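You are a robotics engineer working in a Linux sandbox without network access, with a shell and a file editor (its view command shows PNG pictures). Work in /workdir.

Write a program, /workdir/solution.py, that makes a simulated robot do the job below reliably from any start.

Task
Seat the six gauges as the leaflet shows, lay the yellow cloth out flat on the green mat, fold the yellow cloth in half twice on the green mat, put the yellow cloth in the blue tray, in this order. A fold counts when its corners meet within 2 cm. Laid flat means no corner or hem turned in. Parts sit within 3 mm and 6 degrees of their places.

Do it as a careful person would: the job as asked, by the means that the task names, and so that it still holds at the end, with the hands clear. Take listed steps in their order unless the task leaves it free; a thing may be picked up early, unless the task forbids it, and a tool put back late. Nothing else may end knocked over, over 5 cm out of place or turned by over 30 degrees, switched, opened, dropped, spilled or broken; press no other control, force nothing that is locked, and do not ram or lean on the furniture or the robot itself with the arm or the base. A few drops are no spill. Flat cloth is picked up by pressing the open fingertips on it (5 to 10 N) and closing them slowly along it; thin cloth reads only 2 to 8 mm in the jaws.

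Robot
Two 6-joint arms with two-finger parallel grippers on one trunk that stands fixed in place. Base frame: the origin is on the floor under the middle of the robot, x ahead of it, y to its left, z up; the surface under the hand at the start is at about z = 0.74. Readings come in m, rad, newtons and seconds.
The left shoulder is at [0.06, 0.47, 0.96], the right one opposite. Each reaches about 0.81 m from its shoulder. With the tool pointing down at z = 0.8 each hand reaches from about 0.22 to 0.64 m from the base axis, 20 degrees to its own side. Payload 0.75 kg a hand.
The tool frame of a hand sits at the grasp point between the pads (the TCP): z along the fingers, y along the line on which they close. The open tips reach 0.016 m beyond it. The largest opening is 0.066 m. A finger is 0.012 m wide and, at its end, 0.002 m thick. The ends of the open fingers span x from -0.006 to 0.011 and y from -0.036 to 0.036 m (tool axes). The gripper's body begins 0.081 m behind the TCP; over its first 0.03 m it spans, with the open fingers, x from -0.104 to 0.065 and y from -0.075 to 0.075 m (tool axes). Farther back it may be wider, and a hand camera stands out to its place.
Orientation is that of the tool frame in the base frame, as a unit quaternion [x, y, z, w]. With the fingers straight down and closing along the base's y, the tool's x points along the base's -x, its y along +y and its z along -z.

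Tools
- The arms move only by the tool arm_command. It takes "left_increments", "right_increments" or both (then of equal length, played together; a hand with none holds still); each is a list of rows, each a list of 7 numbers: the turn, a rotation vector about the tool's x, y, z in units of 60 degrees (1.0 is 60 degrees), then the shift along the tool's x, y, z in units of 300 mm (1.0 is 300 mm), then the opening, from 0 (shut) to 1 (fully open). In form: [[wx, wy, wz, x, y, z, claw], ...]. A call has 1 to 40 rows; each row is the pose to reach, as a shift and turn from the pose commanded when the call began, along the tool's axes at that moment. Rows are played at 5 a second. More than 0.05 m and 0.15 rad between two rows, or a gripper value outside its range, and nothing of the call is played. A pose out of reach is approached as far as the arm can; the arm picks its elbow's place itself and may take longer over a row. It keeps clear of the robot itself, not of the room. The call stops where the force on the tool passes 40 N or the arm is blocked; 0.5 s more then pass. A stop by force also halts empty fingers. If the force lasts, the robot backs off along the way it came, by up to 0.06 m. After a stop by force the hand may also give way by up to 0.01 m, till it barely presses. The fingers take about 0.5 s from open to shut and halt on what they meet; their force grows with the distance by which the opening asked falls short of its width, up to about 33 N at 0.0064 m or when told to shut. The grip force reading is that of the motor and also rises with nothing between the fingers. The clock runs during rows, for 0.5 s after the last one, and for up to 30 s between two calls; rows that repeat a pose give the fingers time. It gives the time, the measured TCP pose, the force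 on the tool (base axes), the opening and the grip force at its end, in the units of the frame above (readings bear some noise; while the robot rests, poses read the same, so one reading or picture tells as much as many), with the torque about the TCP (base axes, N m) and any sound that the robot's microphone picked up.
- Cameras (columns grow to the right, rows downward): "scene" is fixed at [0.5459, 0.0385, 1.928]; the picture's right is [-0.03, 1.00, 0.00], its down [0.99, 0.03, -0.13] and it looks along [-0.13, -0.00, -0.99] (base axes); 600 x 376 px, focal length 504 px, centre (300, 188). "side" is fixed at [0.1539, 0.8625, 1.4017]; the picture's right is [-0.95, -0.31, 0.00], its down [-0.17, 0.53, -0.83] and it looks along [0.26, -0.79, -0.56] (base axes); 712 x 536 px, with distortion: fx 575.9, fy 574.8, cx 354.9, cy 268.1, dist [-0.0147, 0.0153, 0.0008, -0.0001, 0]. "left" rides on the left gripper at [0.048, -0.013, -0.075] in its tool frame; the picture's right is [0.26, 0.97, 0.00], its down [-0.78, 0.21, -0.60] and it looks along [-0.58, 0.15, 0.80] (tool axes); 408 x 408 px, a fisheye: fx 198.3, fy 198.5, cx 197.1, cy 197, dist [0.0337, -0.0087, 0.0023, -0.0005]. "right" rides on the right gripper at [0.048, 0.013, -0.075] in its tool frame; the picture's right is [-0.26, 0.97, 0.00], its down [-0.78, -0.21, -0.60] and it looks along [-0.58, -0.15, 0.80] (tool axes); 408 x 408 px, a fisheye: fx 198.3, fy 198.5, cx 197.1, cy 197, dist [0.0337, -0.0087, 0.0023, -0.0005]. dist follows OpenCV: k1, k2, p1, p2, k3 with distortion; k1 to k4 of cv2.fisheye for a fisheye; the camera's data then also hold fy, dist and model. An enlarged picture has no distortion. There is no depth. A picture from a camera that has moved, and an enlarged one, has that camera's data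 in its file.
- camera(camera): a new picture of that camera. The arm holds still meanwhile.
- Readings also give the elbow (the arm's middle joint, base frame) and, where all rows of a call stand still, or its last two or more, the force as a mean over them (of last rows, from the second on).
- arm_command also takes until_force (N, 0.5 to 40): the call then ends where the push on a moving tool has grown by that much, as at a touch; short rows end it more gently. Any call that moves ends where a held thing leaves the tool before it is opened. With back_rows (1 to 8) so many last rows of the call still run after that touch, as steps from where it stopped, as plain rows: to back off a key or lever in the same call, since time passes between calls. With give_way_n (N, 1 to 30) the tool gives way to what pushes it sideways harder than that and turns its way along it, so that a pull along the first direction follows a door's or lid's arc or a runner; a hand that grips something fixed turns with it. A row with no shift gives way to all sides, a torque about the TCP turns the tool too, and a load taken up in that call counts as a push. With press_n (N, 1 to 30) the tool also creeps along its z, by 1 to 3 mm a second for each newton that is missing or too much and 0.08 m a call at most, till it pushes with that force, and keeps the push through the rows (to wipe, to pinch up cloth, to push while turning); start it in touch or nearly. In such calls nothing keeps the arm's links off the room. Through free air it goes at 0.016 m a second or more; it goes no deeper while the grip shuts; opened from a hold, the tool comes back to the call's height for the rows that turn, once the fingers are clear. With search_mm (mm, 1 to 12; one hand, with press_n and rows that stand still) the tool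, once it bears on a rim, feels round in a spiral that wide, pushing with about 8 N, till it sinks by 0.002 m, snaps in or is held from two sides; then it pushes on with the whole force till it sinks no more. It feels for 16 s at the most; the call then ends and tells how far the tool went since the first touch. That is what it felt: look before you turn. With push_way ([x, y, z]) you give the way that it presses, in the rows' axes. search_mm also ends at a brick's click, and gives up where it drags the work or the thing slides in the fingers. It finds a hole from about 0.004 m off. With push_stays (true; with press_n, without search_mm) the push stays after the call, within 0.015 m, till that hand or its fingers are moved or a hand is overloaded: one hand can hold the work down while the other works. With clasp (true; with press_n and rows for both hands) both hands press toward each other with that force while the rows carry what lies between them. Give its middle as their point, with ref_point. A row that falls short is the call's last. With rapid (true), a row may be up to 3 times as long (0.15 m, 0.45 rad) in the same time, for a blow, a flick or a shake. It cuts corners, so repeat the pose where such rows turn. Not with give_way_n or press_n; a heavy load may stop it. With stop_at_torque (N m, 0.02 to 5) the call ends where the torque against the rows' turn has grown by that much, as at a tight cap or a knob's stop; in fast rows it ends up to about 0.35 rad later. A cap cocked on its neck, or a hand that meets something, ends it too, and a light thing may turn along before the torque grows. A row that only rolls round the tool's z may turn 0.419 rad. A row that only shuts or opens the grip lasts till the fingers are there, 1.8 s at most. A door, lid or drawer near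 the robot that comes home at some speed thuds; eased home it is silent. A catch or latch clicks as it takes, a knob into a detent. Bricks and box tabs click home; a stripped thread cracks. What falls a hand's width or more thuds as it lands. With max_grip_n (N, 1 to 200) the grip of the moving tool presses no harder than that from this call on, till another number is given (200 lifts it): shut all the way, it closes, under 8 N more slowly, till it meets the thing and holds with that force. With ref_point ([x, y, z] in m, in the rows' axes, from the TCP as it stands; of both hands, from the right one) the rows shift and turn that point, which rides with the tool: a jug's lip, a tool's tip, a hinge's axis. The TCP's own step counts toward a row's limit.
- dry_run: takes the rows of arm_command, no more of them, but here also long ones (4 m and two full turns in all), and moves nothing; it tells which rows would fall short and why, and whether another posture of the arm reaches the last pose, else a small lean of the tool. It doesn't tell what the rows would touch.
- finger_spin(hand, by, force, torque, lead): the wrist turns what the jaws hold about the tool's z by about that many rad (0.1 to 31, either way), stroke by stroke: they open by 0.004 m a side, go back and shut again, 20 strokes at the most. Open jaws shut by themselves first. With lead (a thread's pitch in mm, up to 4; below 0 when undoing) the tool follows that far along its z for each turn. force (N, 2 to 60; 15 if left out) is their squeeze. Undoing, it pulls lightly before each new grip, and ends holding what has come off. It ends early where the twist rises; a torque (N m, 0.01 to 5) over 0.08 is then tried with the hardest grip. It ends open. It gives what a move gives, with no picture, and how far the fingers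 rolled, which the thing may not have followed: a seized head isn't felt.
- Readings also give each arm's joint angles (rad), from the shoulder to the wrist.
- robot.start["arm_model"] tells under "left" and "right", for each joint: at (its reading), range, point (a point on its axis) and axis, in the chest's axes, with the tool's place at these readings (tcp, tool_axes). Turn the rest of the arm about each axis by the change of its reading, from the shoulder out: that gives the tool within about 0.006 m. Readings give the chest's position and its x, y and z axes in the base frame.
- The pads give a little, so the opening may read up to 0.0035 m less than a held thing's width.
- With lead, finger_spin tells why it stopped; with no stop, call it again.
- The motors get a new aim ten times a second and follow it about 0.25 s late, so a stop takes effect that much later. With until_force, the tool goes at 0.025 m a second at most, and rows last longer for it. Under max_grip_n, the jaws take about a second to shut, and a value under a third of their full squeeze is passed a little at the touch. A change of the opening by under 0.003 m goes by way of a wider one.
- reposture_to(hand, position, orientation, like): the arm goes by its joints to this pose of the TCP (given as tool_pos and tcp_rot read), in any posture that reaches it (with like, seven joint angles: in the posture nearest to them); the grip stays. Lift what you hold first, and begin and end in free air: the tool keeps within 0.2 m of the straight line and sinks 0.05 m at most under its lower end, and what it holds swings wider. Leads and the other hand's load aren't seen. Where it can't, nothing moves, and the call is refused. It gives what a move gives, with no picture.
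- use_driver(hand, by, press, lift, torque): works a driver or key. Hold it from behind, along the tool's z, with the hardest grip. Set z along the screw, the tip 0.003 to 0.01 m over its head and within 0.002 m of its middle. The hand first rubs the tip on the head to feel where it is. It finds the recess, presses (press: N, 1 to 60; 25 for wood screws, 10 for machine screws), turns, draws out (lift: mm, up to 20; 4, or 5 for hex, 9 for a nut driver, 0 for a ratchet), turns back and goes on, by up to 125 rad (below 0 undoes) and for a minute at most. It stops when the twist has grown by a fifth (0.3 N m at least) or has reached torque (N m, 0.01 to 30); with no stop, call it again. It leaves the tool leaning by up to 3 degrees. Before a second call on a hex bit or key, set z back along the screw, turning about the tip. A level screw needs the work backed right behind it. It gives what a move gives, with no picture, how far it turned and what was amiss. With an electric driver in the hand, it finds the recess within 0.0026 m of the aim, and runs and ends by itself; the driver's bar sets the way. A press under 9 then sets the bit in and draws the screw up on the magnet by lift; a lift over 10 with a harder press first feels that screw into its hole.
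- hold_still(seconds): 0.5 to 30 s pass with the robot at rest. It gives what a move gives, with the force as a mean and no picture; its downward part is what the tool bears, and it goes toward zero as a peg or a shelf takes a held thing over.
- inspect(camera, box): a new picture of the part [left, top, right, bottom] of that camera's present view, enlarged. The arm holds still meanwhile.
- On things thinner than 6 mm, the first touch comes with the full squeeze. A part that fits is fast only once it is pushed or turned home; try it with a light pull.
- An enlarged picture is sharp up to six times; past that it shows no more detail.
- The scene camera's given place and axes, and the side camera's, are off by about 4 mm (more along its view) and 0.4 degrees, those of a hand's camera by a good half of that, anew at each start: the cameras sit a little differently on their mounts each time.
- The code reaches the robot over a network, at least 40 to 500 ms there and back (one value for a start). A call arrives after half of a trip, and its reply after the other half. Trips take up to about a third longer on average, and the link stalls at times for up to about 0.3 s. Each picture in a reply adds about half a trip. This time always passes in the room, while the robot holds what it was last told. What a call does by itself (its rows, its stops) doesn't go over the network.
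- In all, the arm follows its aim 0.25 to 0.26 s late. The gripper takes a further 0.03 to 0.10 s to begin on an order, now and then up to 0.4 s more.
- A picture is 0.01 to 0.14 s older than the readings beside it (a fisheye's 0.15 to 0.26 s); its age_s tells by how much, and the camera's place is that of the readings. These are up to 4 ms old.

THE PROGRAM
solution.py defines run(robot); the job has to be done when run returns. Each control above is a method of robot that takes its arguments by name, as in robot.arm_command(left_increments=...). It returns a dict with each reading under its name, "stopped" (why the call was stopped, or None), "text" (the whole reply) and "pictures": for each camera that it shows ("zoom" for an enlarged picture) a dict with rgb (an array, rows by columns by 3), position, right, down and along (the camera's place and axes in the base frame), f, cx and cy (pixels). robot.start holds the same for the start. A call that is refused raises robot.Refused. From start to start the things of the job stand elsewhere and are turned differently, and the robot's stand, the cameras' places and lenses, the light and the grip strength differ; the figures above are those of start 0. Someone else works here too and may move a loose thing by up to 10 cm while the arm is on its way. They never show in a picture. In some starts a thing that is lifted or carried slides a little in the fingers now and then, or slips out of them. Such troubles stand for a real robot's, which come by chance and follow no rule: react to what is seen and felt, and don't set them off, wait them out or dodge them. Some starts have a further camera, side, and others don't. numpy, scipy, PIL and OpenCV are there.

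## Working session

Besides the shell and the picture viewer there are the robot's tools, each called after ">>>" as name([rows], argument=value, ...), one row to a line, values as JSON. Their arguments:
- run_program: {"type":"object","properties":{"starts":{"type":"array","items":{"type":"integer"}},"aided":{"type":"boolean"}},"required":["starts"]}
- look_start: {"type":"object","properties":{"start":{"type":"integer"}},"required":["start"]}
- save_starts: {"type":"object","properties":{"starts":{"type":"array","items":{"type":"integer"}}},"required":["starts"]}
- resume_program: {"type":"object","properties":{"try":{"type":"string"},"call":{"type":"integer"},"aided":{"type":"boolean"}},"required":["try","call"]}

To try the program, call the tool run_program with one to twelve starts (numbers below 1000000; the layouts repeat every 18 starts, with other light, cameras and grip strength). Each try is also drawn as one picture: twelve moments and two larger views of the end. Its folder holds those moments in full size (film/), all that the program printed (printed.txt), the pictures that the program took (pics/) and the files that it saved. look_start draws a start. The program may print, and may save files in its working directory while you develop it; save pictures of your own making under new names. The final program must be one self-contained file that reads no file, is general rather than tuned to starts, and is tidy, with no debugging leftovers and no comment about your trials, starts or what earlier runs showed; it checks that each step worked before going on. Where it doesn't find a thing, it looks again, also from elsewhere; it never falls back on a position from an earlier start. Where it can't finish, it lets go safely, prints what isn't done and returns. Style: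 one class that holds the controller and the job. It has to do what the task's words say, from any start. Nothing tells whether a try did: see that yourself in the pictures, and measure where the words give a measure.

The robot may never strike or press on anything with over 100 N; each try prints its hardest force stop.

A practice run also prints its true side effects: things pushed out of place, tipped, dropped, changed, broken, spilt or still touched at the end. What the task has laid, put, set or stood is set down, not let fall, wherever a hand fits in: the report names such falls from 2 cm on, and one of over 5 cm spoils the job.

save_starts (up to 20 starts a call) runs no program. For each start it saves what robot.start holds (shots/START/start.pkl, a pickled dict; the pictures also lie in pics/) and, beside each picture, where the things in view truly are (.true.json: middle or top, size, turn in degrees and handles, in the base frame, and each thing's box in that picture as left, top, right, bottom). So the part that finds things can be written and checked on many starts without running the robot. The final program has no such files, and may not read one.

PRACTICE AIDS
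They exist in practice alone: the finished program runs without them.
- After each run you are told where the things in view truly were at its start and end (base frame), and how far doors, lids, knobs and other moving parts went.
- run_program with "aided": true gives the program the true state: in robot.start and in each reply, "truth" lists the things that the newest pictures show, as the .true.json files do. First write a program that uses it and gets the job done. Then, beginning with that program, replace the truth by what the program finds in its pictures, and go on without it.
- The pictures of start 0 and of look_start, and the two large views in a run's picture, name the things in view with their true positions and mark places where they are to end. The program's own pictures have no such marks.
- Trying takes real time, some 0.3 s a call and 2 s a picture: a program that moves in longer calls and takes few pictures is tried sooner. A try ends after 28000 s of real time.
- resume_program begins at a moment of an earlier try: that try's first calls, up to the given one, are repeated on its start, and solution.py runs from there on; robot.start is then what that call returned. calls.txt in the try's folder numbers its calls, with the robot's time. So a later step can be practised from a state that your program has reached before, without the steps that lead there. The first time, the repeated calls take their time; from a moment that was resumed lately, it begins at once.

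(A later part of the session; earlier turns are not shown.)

View /workdir/tmp/sheet.png

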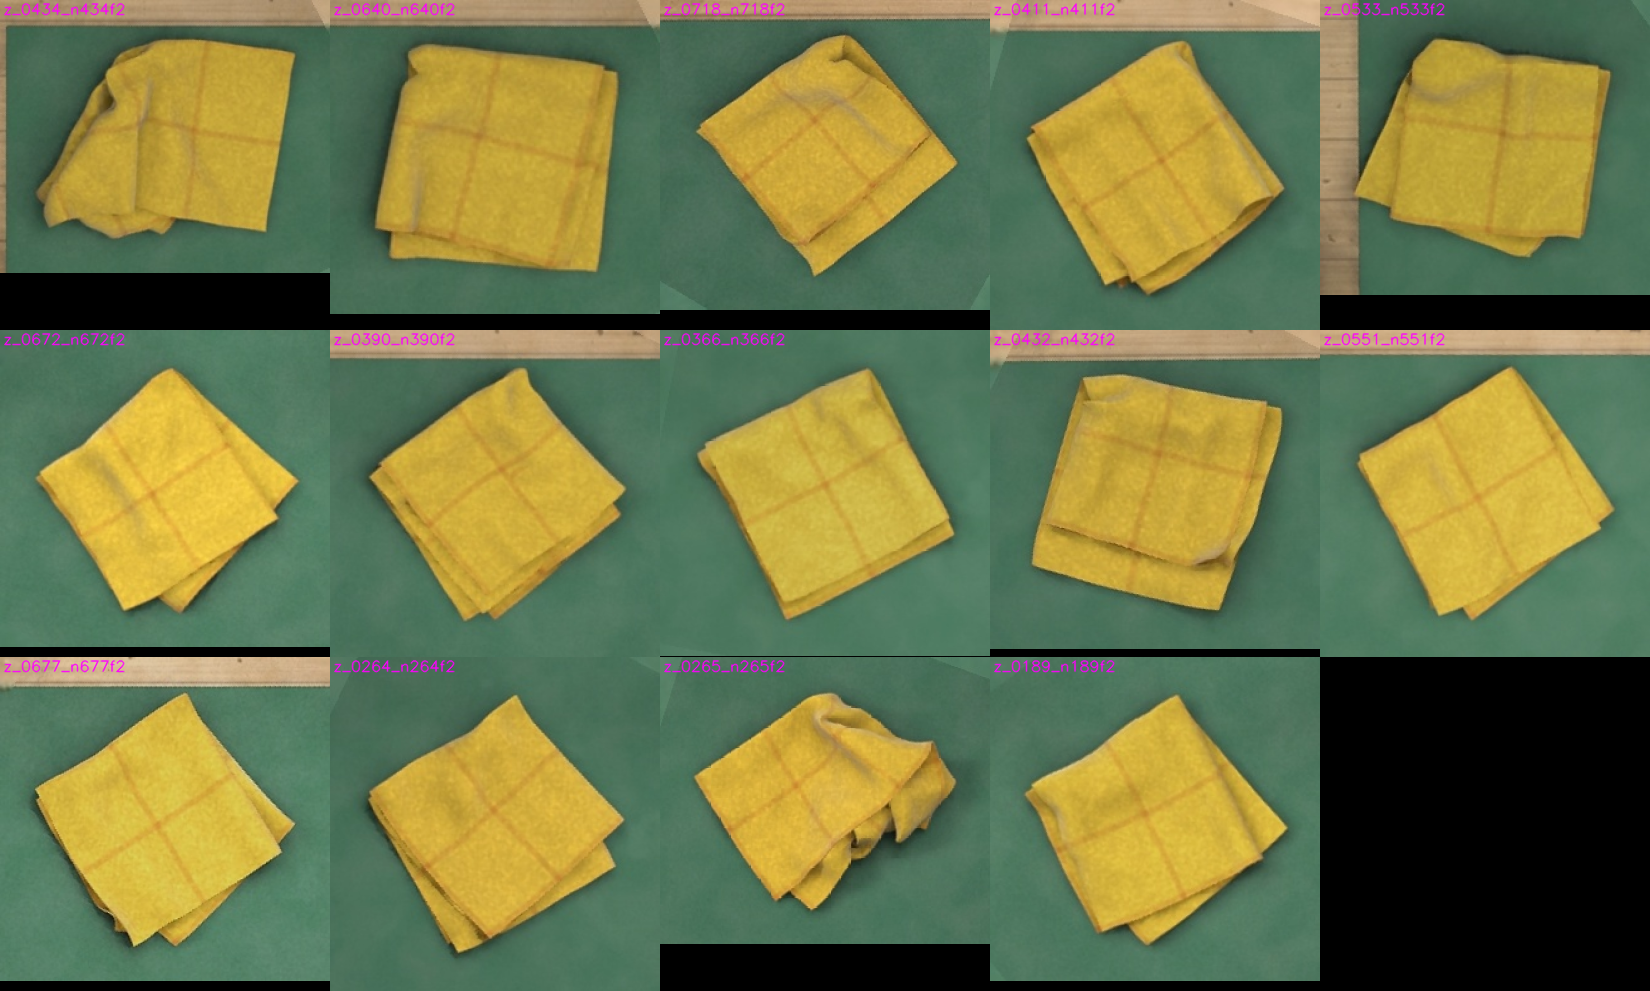

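```bash
cd /workdir && wc src/* && cat src/p6_fold.py
```

```text
    87    559   5352 src/dbg.py
     9     65    563 src/init.txt
   104    345   2860 src/p0_head.py
   245   1565  14398 src/p1_arm.py
   333   2088  19258 src/p2_see.py
    59    384   3165 src/p3_room.py
   570   4117  35794 src/p4_gauges.py
   574   3862  33264 src/p5_cloth.py
   274   2158  18300 src/p6_fold.py
   139    709   6640 src/p7_job.py
  2394  15852 139594 total
#BEGIN CONSTANTS
HEM_STEP = 0.007
HEM_DEPTH = 0.0062
CREASE_DEPTH = 0.001
CREASE_OPENING = 0.04
HALF_LINE_BIAS = 0.005
DOUBLE_GRIP = 10
STRIPE_STEP = 0.0745
STRIPE_BIAS = 0.0025
QUARTER_PLACES = {"left": (0.014, -0.005, -12), "right": (0.041, -0.11, 35)}
STRADDLE_WIDTH = 0.046
LONG_REACH = 0.576
FIRST_DRAPE = ((0.17, 0.15, 10), (0.15, 0.118, 15), (0.08, 0.088, 20), (0.035, 0.045, 25), (0, 0.013, 30))
SECOND_DRAPE = ((0.185, 0.15, 20), (0.163, 0.118, 20), (0.09, 0.088, 15), (0.04, 0.045, 15), (0, 0.015, 15))
TRAY_CURVE = ((-0.2, 0.018), (-0.165, 0.043), (0.05, 0.042), (0.09, 0.008))
#END CONSTANTS
    # ---------------------------------------------------------------- folding the cloth and putting it away

    def stripe_near(self, view, point, across, reach=0.018, span=0.025):
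        """How far from a point, in the direction across, one of the cloth's red stripes runs, or None."""
        slides, runs = np.arange(-0.04, 0.0401, MAP_STEP), np.arange(-span, span, MAP_STEP)
        points = point[:2] + slides[:, None, None] * across + runs[:, None] * [-across[1], across[0]]
        cells = np.moveaxis((points - view["origin"]) / MAP_STEP, -1, 0)
        inside = ndimage.map_coordinates(cv2.erode(view["mask"].astype(np.uint8), disc(3)), cells, order=0) > 0
        red = ndimage.map_coordinates(self.tints(view["image"])[0], cells, order=1)
        sums, counts = (red * inside).sum(1), inside.sum(1) + 1e-6
        fine, coarse = (ndimage.gaussian_filter1d(sums, sigma) / ndimage.gaussian_filter1d(counts, sigma) for sigma in (1.5, 7))
        peaks = (fine - coarse) * (np.abs(slides) < reach) * (counts > 8)
        self.log("stripe", slides[peaks.argmax()], peaks.max())  #dbg
        return slides[peaks.argmax()] if peaks.max() > 0.012 else None

    @staticmethod
    def edge_near(view, point, outward):
        """Where the cloth's outline truly runs at about this point of one of its sides."""
        outs, runs = np.arange(-0.03, 0.0301, MAP_STEP), np.arange(-0.022, 0.0221, MAP_STEP)
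        points = point[:2] + outs[:, None, None] * outward + runs[:, None] * [-outward[1], outward[0]]
        inside = ndimage.map_coordinates(view["mask"].astype(np.uint8), np.moveaxis((points - view["origin"]) / MAP_STEP, -1, 0), order=0) > 0
        ends = [outs[column].max() for column in inside.T if column.any()]
        return point[:2] + outward * (np.median(ends) if ends else 0)

    def find_stripe_bias(self, cloth):
        """Notes how far ahead and to the left of the flat cloth's middle its stripes cross."""
        corners = self.corners_of(cloth, 0)
        middle, ahead = corners.mean(0), unit(corners[2:].sum(0) - corners[:2].sum(0))
        axes = np.array([ahead, [-ahead[1], ahead[0]]])
        slides = [[self.stripe_near(cloth, middle + part * STRIPE_STEP * across, across, 0.015, 0.12) or 0 for part in (-1, 1)] for across in axes]
        self.stripe_bias = np.clip(1.5 * np.mean(slides, 1), -STRIPE_BIAS, STRIPE_BIAS)
        self.log("BIAS", np.array(slides) * 1e3, self.stripe_bias * 1e3)  #dbg

    def middle_of_side(self, cloth, first, last):
        """Where the middle stripe meets the side between two corners in anticlockwise order, and the side's outward direction."""
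        along = unit(last - first)
        outward = np.array([along[1], -along[0]])
        point = self.edge_near(cloth, (first + last) / 2, outward)
        return point + along * (self.stripe_near(cloth, point - 0.025 * outward, along) or 0), outward

    def hover_on_stripe(self, poses, bias):
        """Brings both hands over the cloth's half line, each set on it by the stripe that its own camera shows, less a bias."""
        for hand, picture in self.hover_over(poses).items():
            place, axes = poses[hand]["to"], poses[hand]["axes"]
            point, across = at(place + axes @ [TIP_CORNER, 0, TIP_LENGTH], MAT_Z + 0.003), unit(axes[:2, 1])
            view = self.glance(hand, picture, point)
            shift = across * (self.stripe_near(view, point, across, 0.012) or 0) - bias
            self.log("recentre", hand, shift * 1e3)  #dbg
            poses[hand]["to"] = place + at(shift, 0)

    def plan_drape(self, poses, crease, curve, facing=0, righting=0, stretch=0.0):
        """Routes that lift the cloth by two pinches, so that it hangs double, turn it to a facing, and draw it in until
        its crease is at a place. Hands that lean to one side are righted by so many degrees on the way."""
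        hold = self.hold_of(poses)

        def step(middle, height, turned, most_tilt):
            def plan(choice):
                gap, tilt, splay = choice
                axes = {hand: turn([0, -np.radians(tilt), 0]) @ turn([-np.radians(splay * SIDE[hand] + righting * turned), 0, 0])
                        @ turn(-UP * np.radians(hold.yaw)) @ poses[hand]["axes"] for hand in HANDS}
                path = [(middle, MAT_Z + height, hold.yaw + turned * (facing - hold.yaw))]
                return self.abreast(hold._replace(span=0.99 * hold.span + stretch, axes=axes), path, gap)

            return self.first_feasible(plan, itertools.product((0.044, 0.036, 0.028), np.arange(most_tilt, -1, -5), range(0, 19, 2)))

        start = crease + curve[0][0] * way(facing)
        steps = [step(hold.middle + part * (start - hold.middle), 0.155, turned, curve[0][2] * turned)
                 for part, turned in ((0.1, 0.08), (0.4, 0.35), (0.75, 0.7))]
        steps += [step(crease + back * way(facing), height, 1, tilt) for back, height, tilt in curve]
        return {hand: [step[hand][0] for step in steps] for hand in HANDS}

    def far_hand(self):
        """The hand on whose side the strip is laid, so that it can reach across it."""
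        return HANDS[int(self.mat[1] < 0)]

    def crease_place(self, y, play):
        """Where a crease is laid: near the mat's near edge, and as near to y as this much play on the mat allows."""
        return np.array([max(self.mat[0] - 0.172, 0.33), np.clip(y, self.mat[1] - play, self.mat[1] + play)])

    def drape(self, routes):
        self.check_hold(*HANDS)
        self.trace_corners("pinched")  #dbg
        self.move(pace=0.02, rest=4, **{hand: route[:4] for hand, route in routes.items()})
        self.check_hold(*HANDS)
        self.trace_corners("hanging")  #dbg
        self.move(pace=0.02, **{hand: route[4:] for hand, route in routes.items()})
        self.let_go(*HANDS)

    def fold_once(self, cloth):
        """Folds the flat cloth along its half line, into a strip whose crease faces the robot."""
        corners, poses = self.corners_of(cloth, 0), {}
        across = unit(corners[0] + corners[3] - corners[1] - corners[2])
        for hand, side in zip(HANDS, ([3, 0], [1, 2])):
            point, outward = self.middle_of_side(cloth, *corners[side])
            poses[hand] = self.plan_pinch(hand, point - 0.014 * outward, heading(across) - 90, heading(-outward))[1]
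        if not all(poses.values()):
            raise Trouble("the cloth's half line is out of reach")
        routes = self.plan_drape(poses, self.crease_place(0.08 * SIDE[self.far_hand()], 0.038), FIRST_DRAPE)
        self.find_stripe_bias(cloth)
        self.hover_on_stripe(poses, self.stripe_bias[0] * way(heading(across) - 90))
        self.touch_down(poses)
        self.gather(HANDS, LIGHT_GRIP)
        self.drape(routes)

    def layer_offsets(self, cloth):
        """How far the strip's upper layer falls short of the lower one at its left and right end, and how far
        to the left it lies. The stripes on the upper layer tell."""
        corners = self.corners_of(cloth, 0)
        along = unit(corners[0] - corners[1])
        outward, parts, shorts = np.array([along[1], -along[0]]), np.array([0.125, 0.375, 0.625, 0.875]), []
        for part in parts:
            crease, hem = (self.edge_near(cloth, left + part * (right - left), sign * outward)
                           for left, right, sign in ((*corners[:2], -1), (*corners[:1:-1], 1)))
            slide = self.stripe_near(cloth, hem - (STRIPE_STEP - self.stripe_bias[0] + 0.015) * outward, -outward, 0.025)
            if slide is None:
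                raise Trouble("the folded cloth does not show its stripes")
            overhang = max(0, 2 * (hem - crease) @ outward - CLOTH_SIDE - 0.002) if slide < -0.011 else 0
            shorts.append(slide + 0.015 - overhang)
        middle = corners[2:].mean(0) + 0.04 * unit(corners[:2].sum(0) - corners[2:].sum(0)) + self.stripe_bias[1] * along
        aside = self.stripe_near(cloth, middle, along, 0.025, 0.02) or 0
        self.log("OFFSETS", np.array(shorts) * 1e3, np.polyval(np.polyfit(parts, shorts, 1), [0, 1]) * 1e3, 2.6 * aside * 1e3)  #dbg
        return np.polyval(np.polyfit(parts, shorts, 1), [0, 1]), 2.6 * aside

    def slide_layer(self, cloth, shorts, aside):
        """Drags the strip's upper layer with pressing fingertips until it lies square on the lower one, a small step short."""
        corners, poses, shifts = self.corners_of(cloth, 0), {}, {}
        yaw = heading(corners[0] - corners[1]) - 90
        for hand, part in zip(HANDS, (0.2, 0.8)):
            excess = np.interp(part, [0, 1], shorts) - HEM_STEP
            excess += SPRING_BACK * np.sign(excess)
            point = corners[0] + part * (corners[1] - corners[0]) + (0.1 if excess > 0 else 0.06) * way(yaw)
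            poses[hand] = self.plan_pinch(hand, point, yaw + 90, yaw)[1]
            shifts[hand] = excess * way(yaw) - aside * way(yaw + 90)
        if not all(poses.values()):
            raise Trouble("the folded cloth is out of reach")
        self.hover_over(poses)
        self.touch_down(poses, 4)
        self.press(4, **{hand: [{"by": at(shift, 0)}, {"rows": 2}] for hand, shift in shifts.items()})
        self.lift_off(*HANDS)

    def plan_edge_pinch(self, hand, edge, outward, depth, yaw, least_pitch, opening):
        """A pinch that closes square to a heading and leans along it, with the fingertips' lower corners so deep
        inside a point of the cloth's edge."""
        for pitch, aside in itertools.product(range(least_pitch, 48, 2), (0, 3)):
            axes = tool_axes(yaw - aside * SIDE[hand], pitch)
            place = at(edge - depth * outward, MAT_Z) - axes @ [TIP_CORNER, 0, TIP_LENGTH]
            if self.stretch(hand, place, axes)[0] < LONG_REACH:
                return {"to": place, "axes": axes, "claw": opening / MAX_OPENING, "inward": -0.002 * outward}
        raise Trouble("the middle of the folded cloth is out of reach")

    def plan_second_fold(self, cloth):
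        """Pinches at the middles of the strip's long sides, and routes to fold it by them. The far fingertips stand on
        the step between the two hems, so that they take both layers."""
        corners, far = self.corners_of(cloth, 0), self.far_hand()
        (crease, inward), (hem, outward) = self.middle_of_side(cloth, *corners[:2]), self.middle_of_side(cloth, *corners[2:])
        yaw = heading(outward - inward)
        poses = {hand: self.plan_edge_pinch(hand, hem, outward, HEM_DEPTH, yaw, 14, PINCH_OPENING) if hand == far else
                 self.plan_edge_pinch(hand, crease, inward, CREASE_DEPTH, yaw, 44, CREASE_OPENING) for hand in HANDS}
        self.log("GAP", self.hand_gap([(pose["to"], pose["axes"]) for pose in poses.values()]), *[round(np.degrees(np.arccos(-pose["axes"][2, 2]))) for pose in poses.values()])  #dbg
        ahead, y, facing = QUARTER_PLACES[far]
        return poses, self.plan_drape(poses, self.crease_place(y, 0.1) + [ahead, 0], SECOND_DRAPE, facing, 10 * SIDE[far], 0.003), yaw

    def pinch_again(self, hand, poses):
        """Repeats one hand's pinch a little farther in, while the other hand holds its own down on the mat."""
        other, pose = HANDS[hand == "left"], poses[hand]
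        self.move(pace=0.012, options={"max_grip_n": 200}, **{hand: {"claw": pose["claw"], "by": UP * 0.02}})
        self.move(pace=0.012, **{other: {"to": poses[other]["to"] + UP * 0.004}})
        self.pinch({hand: dict(pose, to=pose["to"] + at(pose["inward"], 0))}, DOUBLE_GRIP, 2)
        self.move(pace=0.012, **{other: {"by": UP * 0.021}})

    def fold_again(self, cloth):
        """Folds the strip across its middle."""
        poses, routes, yaw = self.plan_second_fold(cloth)
        far = self.far_hand()
        self.hover_on_stripe(poses, (self.stripe_bias[1] + HALF_LINE_BIAS * SIDE[far]) * way(yaw + 90))
        self.touch_down(poses)
        for hand in sorted(HANDS, key=lambda hand: hand == far):
            self.jaws([hand], GATHERED, rows=6)
        self.jaws(HANDS, 0, DOUBLE_GRIP)
        self.lift_off(*HANDS)
        self.log("PINCH", *[f"{self.opening(h) * 1e3:.1f}" for h in HANDS]); self.trace_tips("pin", HANDS)  #dbg
        missed = [hand for hand in HANDS if self.opening(hand) < HELD_CLOTH]
        if len(missed) == 1:
            self.pinch_again(missed[0], poses)
        self.drape(routes)

    def quarter_facing(self, cloth):
        """About which way the twice folded cloth's open end points: as it is folded, or as it is turned on its way to the tray."""
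        far = self.far_hand()
        return self.tray[1] + 90 * (far == "right") if self.in_tray(cloth) else QUARTER_PLACES[far][2]

    def quarter_corners(self, cloth):
        """The twice folded cloth's tip, where its four own corners meet, and the corner after it clockwise, nearer the tray;
        each with its outward direction."""
        corners = self.corners_of(cloth, self.quarter_facing(cloth))
        return [(corners[index], unit(corners[index] - corners[index - 2])) for index in ((3, 2) if self.far_hand() == "left" else (2, 1))]

    def stripe_line(self, cloth, middle, across):
        """A point on the stripe that runs near a point, square to the direction across, and the stripe's direction."""
        along, runs = np.array([-across[1], across[0]]), np.array([-0.045, -0.02, 0.02, 0.045])
        middle = middle + across * (self.stripe_near(cloth, middle, across, 0.03, 0.04) or 0)
        slope, slide = np.polyfit(runs, [self.stripe_near(cloth, middle + run * along, across, 0.012, 0.013) or 0 for run in runs], 1)
        return middle + slide * across, unit(along + slope * across)

    def half_offset(self, cloth):
        """The point where the stripes on the quarter's top layer cross, their directions toward its open end and toward
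        its hems, and how far along these the lower half's corners lie from the upper half's. The outline tells."""
        far = self.far_hand()
        corners = self.corners_of(cloth, self.quarter_facing(cloth))
        ahead = unit(corners[2:].sum(0) - corners[:2].sum(0))
        rough = np.array([ahead, SIDE[far] * np.array([-ahead[1], ahead[0]])])
        points, axes = np.array([self.stripe_line(cloth, corners.mean(0), across) for across in rough[::-1]]).swapaxes(0, 1)
        axes *= np.sign((axes * rough).sum(1, keepdims=True))
        cross = points[0] + axes[0] * np.linalg.solve(axes.T, points[1] - points[0])[0]
        outline = np.linalg.solve(axes.T, (cloth["outline"] - cross).T)
        along, aside = (outline[axis, np.abs(outline[1 - axis] - 0.042) < 0.012] for axis in (0, 1))
        if min(along.max(initial=0), aside.max(initial=0), -along.min(initial=0), -aside.min(initial=0)) < 0.03:
            raise Trouble("the folded cloth does not show its stripes")
        beyond, behind = np.array([[np.median(sign * run[sign * run > 0]) for run in (along, aside)] for sign in (1, -1)]) - STRIPE_STEP
        offset = 0.85 * beyond - 0.8 * np.maximum(0, behind) - [0.0055, 0.001]
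        self.log("HALF", offset * 1e3); self.trace_quarter(cross, axes)  #dbg
        return cross, axes, offset

    def plan_straddle(self, cloth, tip, outward):
        """A pinch by the right hand that takes all layers at a corner: a finger stands on the mat at each side of it."""
        for aside, pitch in itertools.product(sorted(range(-24, 25, 4), key=abs), sorted(range(-36, 37, 3), key=abs)):
            frame = np.array([-way(heading(outward) + aside), way(heading(outward) + aside + 90)])
            depths, sides = frame @ (cloth["outline"] - tip).T
            depth = next(depth for depth in depths.min() + np.arange(0.04, 0, -0.001) if np.ptp(sides[depths < depth]) < STRADDLE_WIDTH)
            point = tip + [depth - 0.002, (sides[depths < depth].min() + sides[depths < depth].max()) / 2] @ frame
            pose = self.tips_to(at(point, MAT_Z), tool_axes(heading(outward) + aside, pitch), claw=1.0)
            if self.stretch("right", pose["to"], pose["axes"])[0] < LONG_REACH:
                self.log("STRADDLE", aside, pitch, round((depth - depths.min()) * 1e3))  #dbg
                return pose
        raise Trouble("the folded cloth's corners are out of reach")

    def put_away(self, cloth):
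        """Takes all layers at a closed corner, and slides the folded cloth over the rim into the tray.
        It is kept low and flat, for if it hung, its creases would roll."""
        (corner, outward), (middle, yaw) = self.quarter_corners(cloth)[1], self.tray
        pose = self.plan_straddle(cloth, corner, outward)
        start, entry = corner - 0.02 * outward, middle + TRAY_CURVE[0][0] * way(yaw - 45)
        path = [(start + part * (entry - start), TRAY_CURVE[0][1], part) for part in (0.35, 0.7)]
        path += [(middle + far * way(yaw - 45), height, 1) for far, height in TRAY_CURVE]
        swing = UP * np.radians(wrap(yaw - 45 - heading(outward)))
        route = [self.first_feasible(lambda give: self.within_reach("right", at(point + give * way(yaw + 135), MAT_Z + height + give / 3),
                                                                    turn(swing * turned) @ pose["axes"], LONG_REACH), np.arange(0, 0.031, 0.003))
                 for point, height, turned in path]
        self.log("LEANS", np.degrees(swing[2]), heading(pose["axes"][:, 1]) - 90, [round(np.degrees(np.arccos(-p["axes"][2, 2]))) for p in route])  #dbg
        self.hover_over({"right": pose})
        self.touch_down({"right": pose})
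        self.gather(["right"], FIRM_GRIP)
        self.trace_corners("clamped")  #dbg
        self.move(pace=0.012, right=route[:3])
        self.check_hold("right")
        self.trace_corners("dragged")  #dbg
        self.move(pace=0.012, right=route[3:])
        self.let_go("right")
```

```bash
cd /workdir && cat src/p7_job.py && cat src/init.txt && cat build.py
```

```text
#BEGIN CONSTANTS
MOST_CLOTH_MOVES = 90
MOST_SETBACKS = 12
#END CONSTANTS
    # ---------------------------------------------------------------- the job

    def is_strip(self, cloth):
        """Whether the cloth lies on the mat as a strip of half its size, with its long sides across the robot's view."""
        corners, sides, short = self.measure(cloth, 0)
        self.log("STRIP?", cloth["area"] / 0.09, sides * 1e3, short * 1e3)  #dbg
        return (0.45 < cloth["area"] / CLOTH_SIDE ** 2 < 0.58 and np.abs(sides[::2] - CLOTH_SIDE).max() < 0.025
                and np.abs(sides[1::2] - 0.155).max() < 0.025 and short.max() < 0.025
                and abs(wrap(heading(corners[0] - corners[1]) - 90)) < 20)

    def is_quarter(self, cloth):
        """Whether the cloth lies folded to a square of a quarter of its size."""
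        corners, sides, short = self.measure(cloth, self.quarter_facing(cloth))
        self.log("QUARTER?", cloth["area"] / 0.09, sides * 1e3, short * 1e3)  #dbg
        return 0.2 < cloth["area"] / CLOTH_SIDE ** 2 < 0.3 and np.abs(sides - 0.15).max() < 0.035 and short.max() < 0.03

    def in_tray(self, cloth):
        middle, yaw = self.tray
        return np.abs((cloth["outline"] - middle) @ np.array([way(yaw), way(yaw + 90)]).T).max() < TRAY_SIDE / 2 - 0.003

    def work_on_strip(self, cloth):
        """Evens the strip's layers, or folds it again once they are even."""
        self.touch_ups += 1
        shorts, aside = self.layer_offsets(cloth)
        misfit = max(abs(shorts.mean() - HEM_STEP) / 0.003, np.ptp(shorts) / 0.008, abs(aside) / 0.007)
        if misfit < 0.8 + 0.2 * self.touch_ups:
            self.fold_again(cloth)
            self.folds, self.touch_ups = 2, 0
        else:
            self.slide_layer(cloth, shorts, aside)

    def work_on_quarter(self, cloth):
        """Evens the quarter's halves, pats its tip once they are even, and then puts it away. Returns False, without
        a move, if its layers lie too far apart for that; the limits widen a little each time that they have."""
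        self.touch_ups += 1
        if self.patted:
            self.half_offset(cloth)  #dbg
            self.put_away(cloth)
            return True
        cross, axes, offset = self.half_offset(cloth)
        strays = np.abs(np.linalg.solve(axes.T, (self.find_stripes(cloth)[0] - cross).T)).min(0) > 0.008
        short = self.measure(cloth, self.quarter_facing(cloth))[2]
        misfit = max(length(offset) / (0.023 - 0.003 * self.touch_ups), short.max() / 0.017, strays.mean() / (0.28 + 0.05 * self.touch_ups))
        self.log("NEAT?", misfit, length(offset) * 1e3, short.max() * 1e3, strays.mean())  #dbg
        if misfit > 1 + 0.12 * self.refolds + 0.25 * self.stowed:
            self.refolds += 1
            return False
        if length(offset) > 0.0065 + 0.0015 * self.touch_ups and self.touch_ups < 4:
            self.log("SLIDE")  #dbg
            self.drag(cross + [0.02, 0.035] @ axes, 1.1 * offset @ axes, heading(axes[1]), PINCH_OPENING / MAX_OPENING, 0.005)
        else:
            self.patted = True
            self.pat(*self.quarter_corners(cloth)[0], 0.006)
        return True

    def work_on_open_cloth(self, cloth):
        """Smooths the corners of a cloth that is nearly flat, folds one that is flat, and opens any other further."""
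        self.touch_ups += 1
        moves = self.plan_smoothing(cloth, self.touch_ups == 1) if cloth["area"] > 0.91 * CLOTH_SIDE ** 2 and self.touch_ups < 4 else []
        for move in moves:
            self.park(move())
        if moves:
            return
        self.touch_ups = 0
        if self.lies_flat(cloth) and self.setbacks < 3:
            self.fold_once(cloth)
            self.folds, self.shares = 1, []
        else:
            self.open_further(cloth)

    def work_on_cloth(self, cloth):
        """Makes the next move with the cloth as it lies now; a fold that has come out badly is undone.
        Returns whether the cloth is done."""
        if self.stowed != self.in_tray(cloth):
            self.stowed, self.patted, self.touch_ups = not self.stowed, False, 0
        if self.folds == 2 and self.is_quarter(cloth):
            if self.stowed and self.patted:
                return True
            if self.touch_ups < 8 and self.work_on_quarter(cloth):
                return False
        if self.folds == 1 and self.touch_ups < 6 and self.is_strip(cloth):
            self.work_on_strip(cloth)
            return False
        if self.folds:
            self.folds, self.patted, self.touch_ups = 0, False, 0
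        self.work_on_open_cloth(cloth)
        return False

    def do_cloth(self):
        """Lays the cloth flat, folds it twice and puts it into the tray, with a look before each move."""
        for _ in range(MOST_CLOTH_MOVES):
            try:
                cloth = self.look_at_cloth()
                self.trace_cloth(f"n{self.robot._n}f{self.folds}", cloth)  #dbg
                if self.work_on_cloth(cloth):
                    return
                self.setbacks = 0
            except self.mishaps as trouble:
                print("Trying again:", trouble)
                self.log("TROUBLE", trouble)  #dbg
                with contextlib.suppress(*self.mishaps):
                    self.recover_cloth()
                self.setbacks += 1
                if self.setbacks > MOST_SETBACKS:
                    break
        raise Trouble("the yellow cloth is not folded and in the tray")

    def persist(self, step):
        """Does a step that only looks, up to three times until it works."""
        for _ in range(2):
            try:
                return step()
            except self.mishaps as trouble:
                print("Looking again:", trouble)
                self.log("TROUBLE look", trouble)  #dbg
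        return step()

    def run(self):
        """Does the whole job in its order, and leaves the hands clear."""
        undone = ["seat the six gauges", "lay the yellow cloth flat, fold it twice and put it in the blue tray"]
        try:
            self.persist(self.survey)
            self.persist(self.calibrate)
            for step in self.seat_gauges, self.do_cloth:
                step()
                undone.pop(0)
        except self.mishaps as trouble:
            print("Giving up:", trouble)
            self.log("FAILED", trouble)  #dbg
            with contextlib.suppress(*self.mishaps):
                self.free_hand()
                self.recover_cloth()
        with contextlib.suppress(*self.mishaps):
            self.park(*HANDS)
        print("Not done: " + "; ".join(undone) if undone else "All done.")
        self.scene_pose = self.mat = self.mat_yaw = self.mat_mask = self.map = None
        self.stand = self.overhead = self.outlines = self.held = None
        self.places, self.toppled, self.seated, self.missed = {}, {}, [], []
        self.tray = self.around = None
        self.tried, self.shares = [], []
        self.drawn_in = self.slipped = self.patted = self.stowed = False
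        self.folds = self.touch_ups = self.refolds = self.setbacks = 0
        self.stripe_bias = np.zeros(2)
        self.mishaps = Trouble, robot.Refused, np.linalg.LinAlgError
"""build.py [final | experiment.py]"""
import sys,glob,re,os
os.chdir('/workdir')
arg=sys.argv[1] if len(sys.argv)>1 else None
parts=[open(f).read() for f in sorted(glob.glob('src/p*.py'))]
consts=''; inits=''
for i,p in enumerate(parts):
    m=re.search(r'#BEGIN CONSTANTS\n(.*?)#END CONSTANTS\n',p,re.S)
    if m: consts+='\n'+m.group(1); p=p.replace(m.group(0),'')
    parts[i]=p
src=''.join(parts).replace('#CONSTANTS\n',consts).replace('        #INIT\n',open('src/init.txt').read())
if arg=='final':
    src='\n'.join(l for l in src.split('\n') if '#dbg' not in l).rstrip()+'\n\n\ndef run(robot):\n    Job(robot).run()\n'
    open('solution.py','w').write(src)
else:
    src+=open('src/dbg.py').read()+'''
class Spy:
    def __init__(s,r): s.r=r; s.start=r.start; s.Refused=r.Refused; s._n=0; s._last=r.start
    def __getattr__(s,k):
        def f(**kw):
            s._n+=1; o=getattr(s.r,k)(**kw)
            if 'truth' in o: s._last=o
            return o
        return f
def restore(robot,path):
    import pickle
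    j=Job.__new__(Job); j.__dict__.update(pickle.load(open(path,'rb'))); j.robot=Spy(robot)
    j.seated=[BYNAME[g[0]] for g in getattr(j,'seated',[])]
    for k in ('places',): setattr(j,k,{BYNAME[g[0]]:v for g,v in getattr(j,k,{}).items()})
    j.__dict__.setdefault('offset',{h:np.zeros(3) for h in HANDS})
    return j
BYNAME={g.name:g for g in GAUGES}
import copyreg; copyreg.pickle(Gauge,lambda g:(tuple,(tuple(g),)))
cv2.setNumThreads(1)
'''
    open('dev.py','w').write(src)
    open('solution.py','w').write(src+(open(arg).read() if arg else 'def run(robot):\n    Job(Spy(robot)).run()\n'))
```

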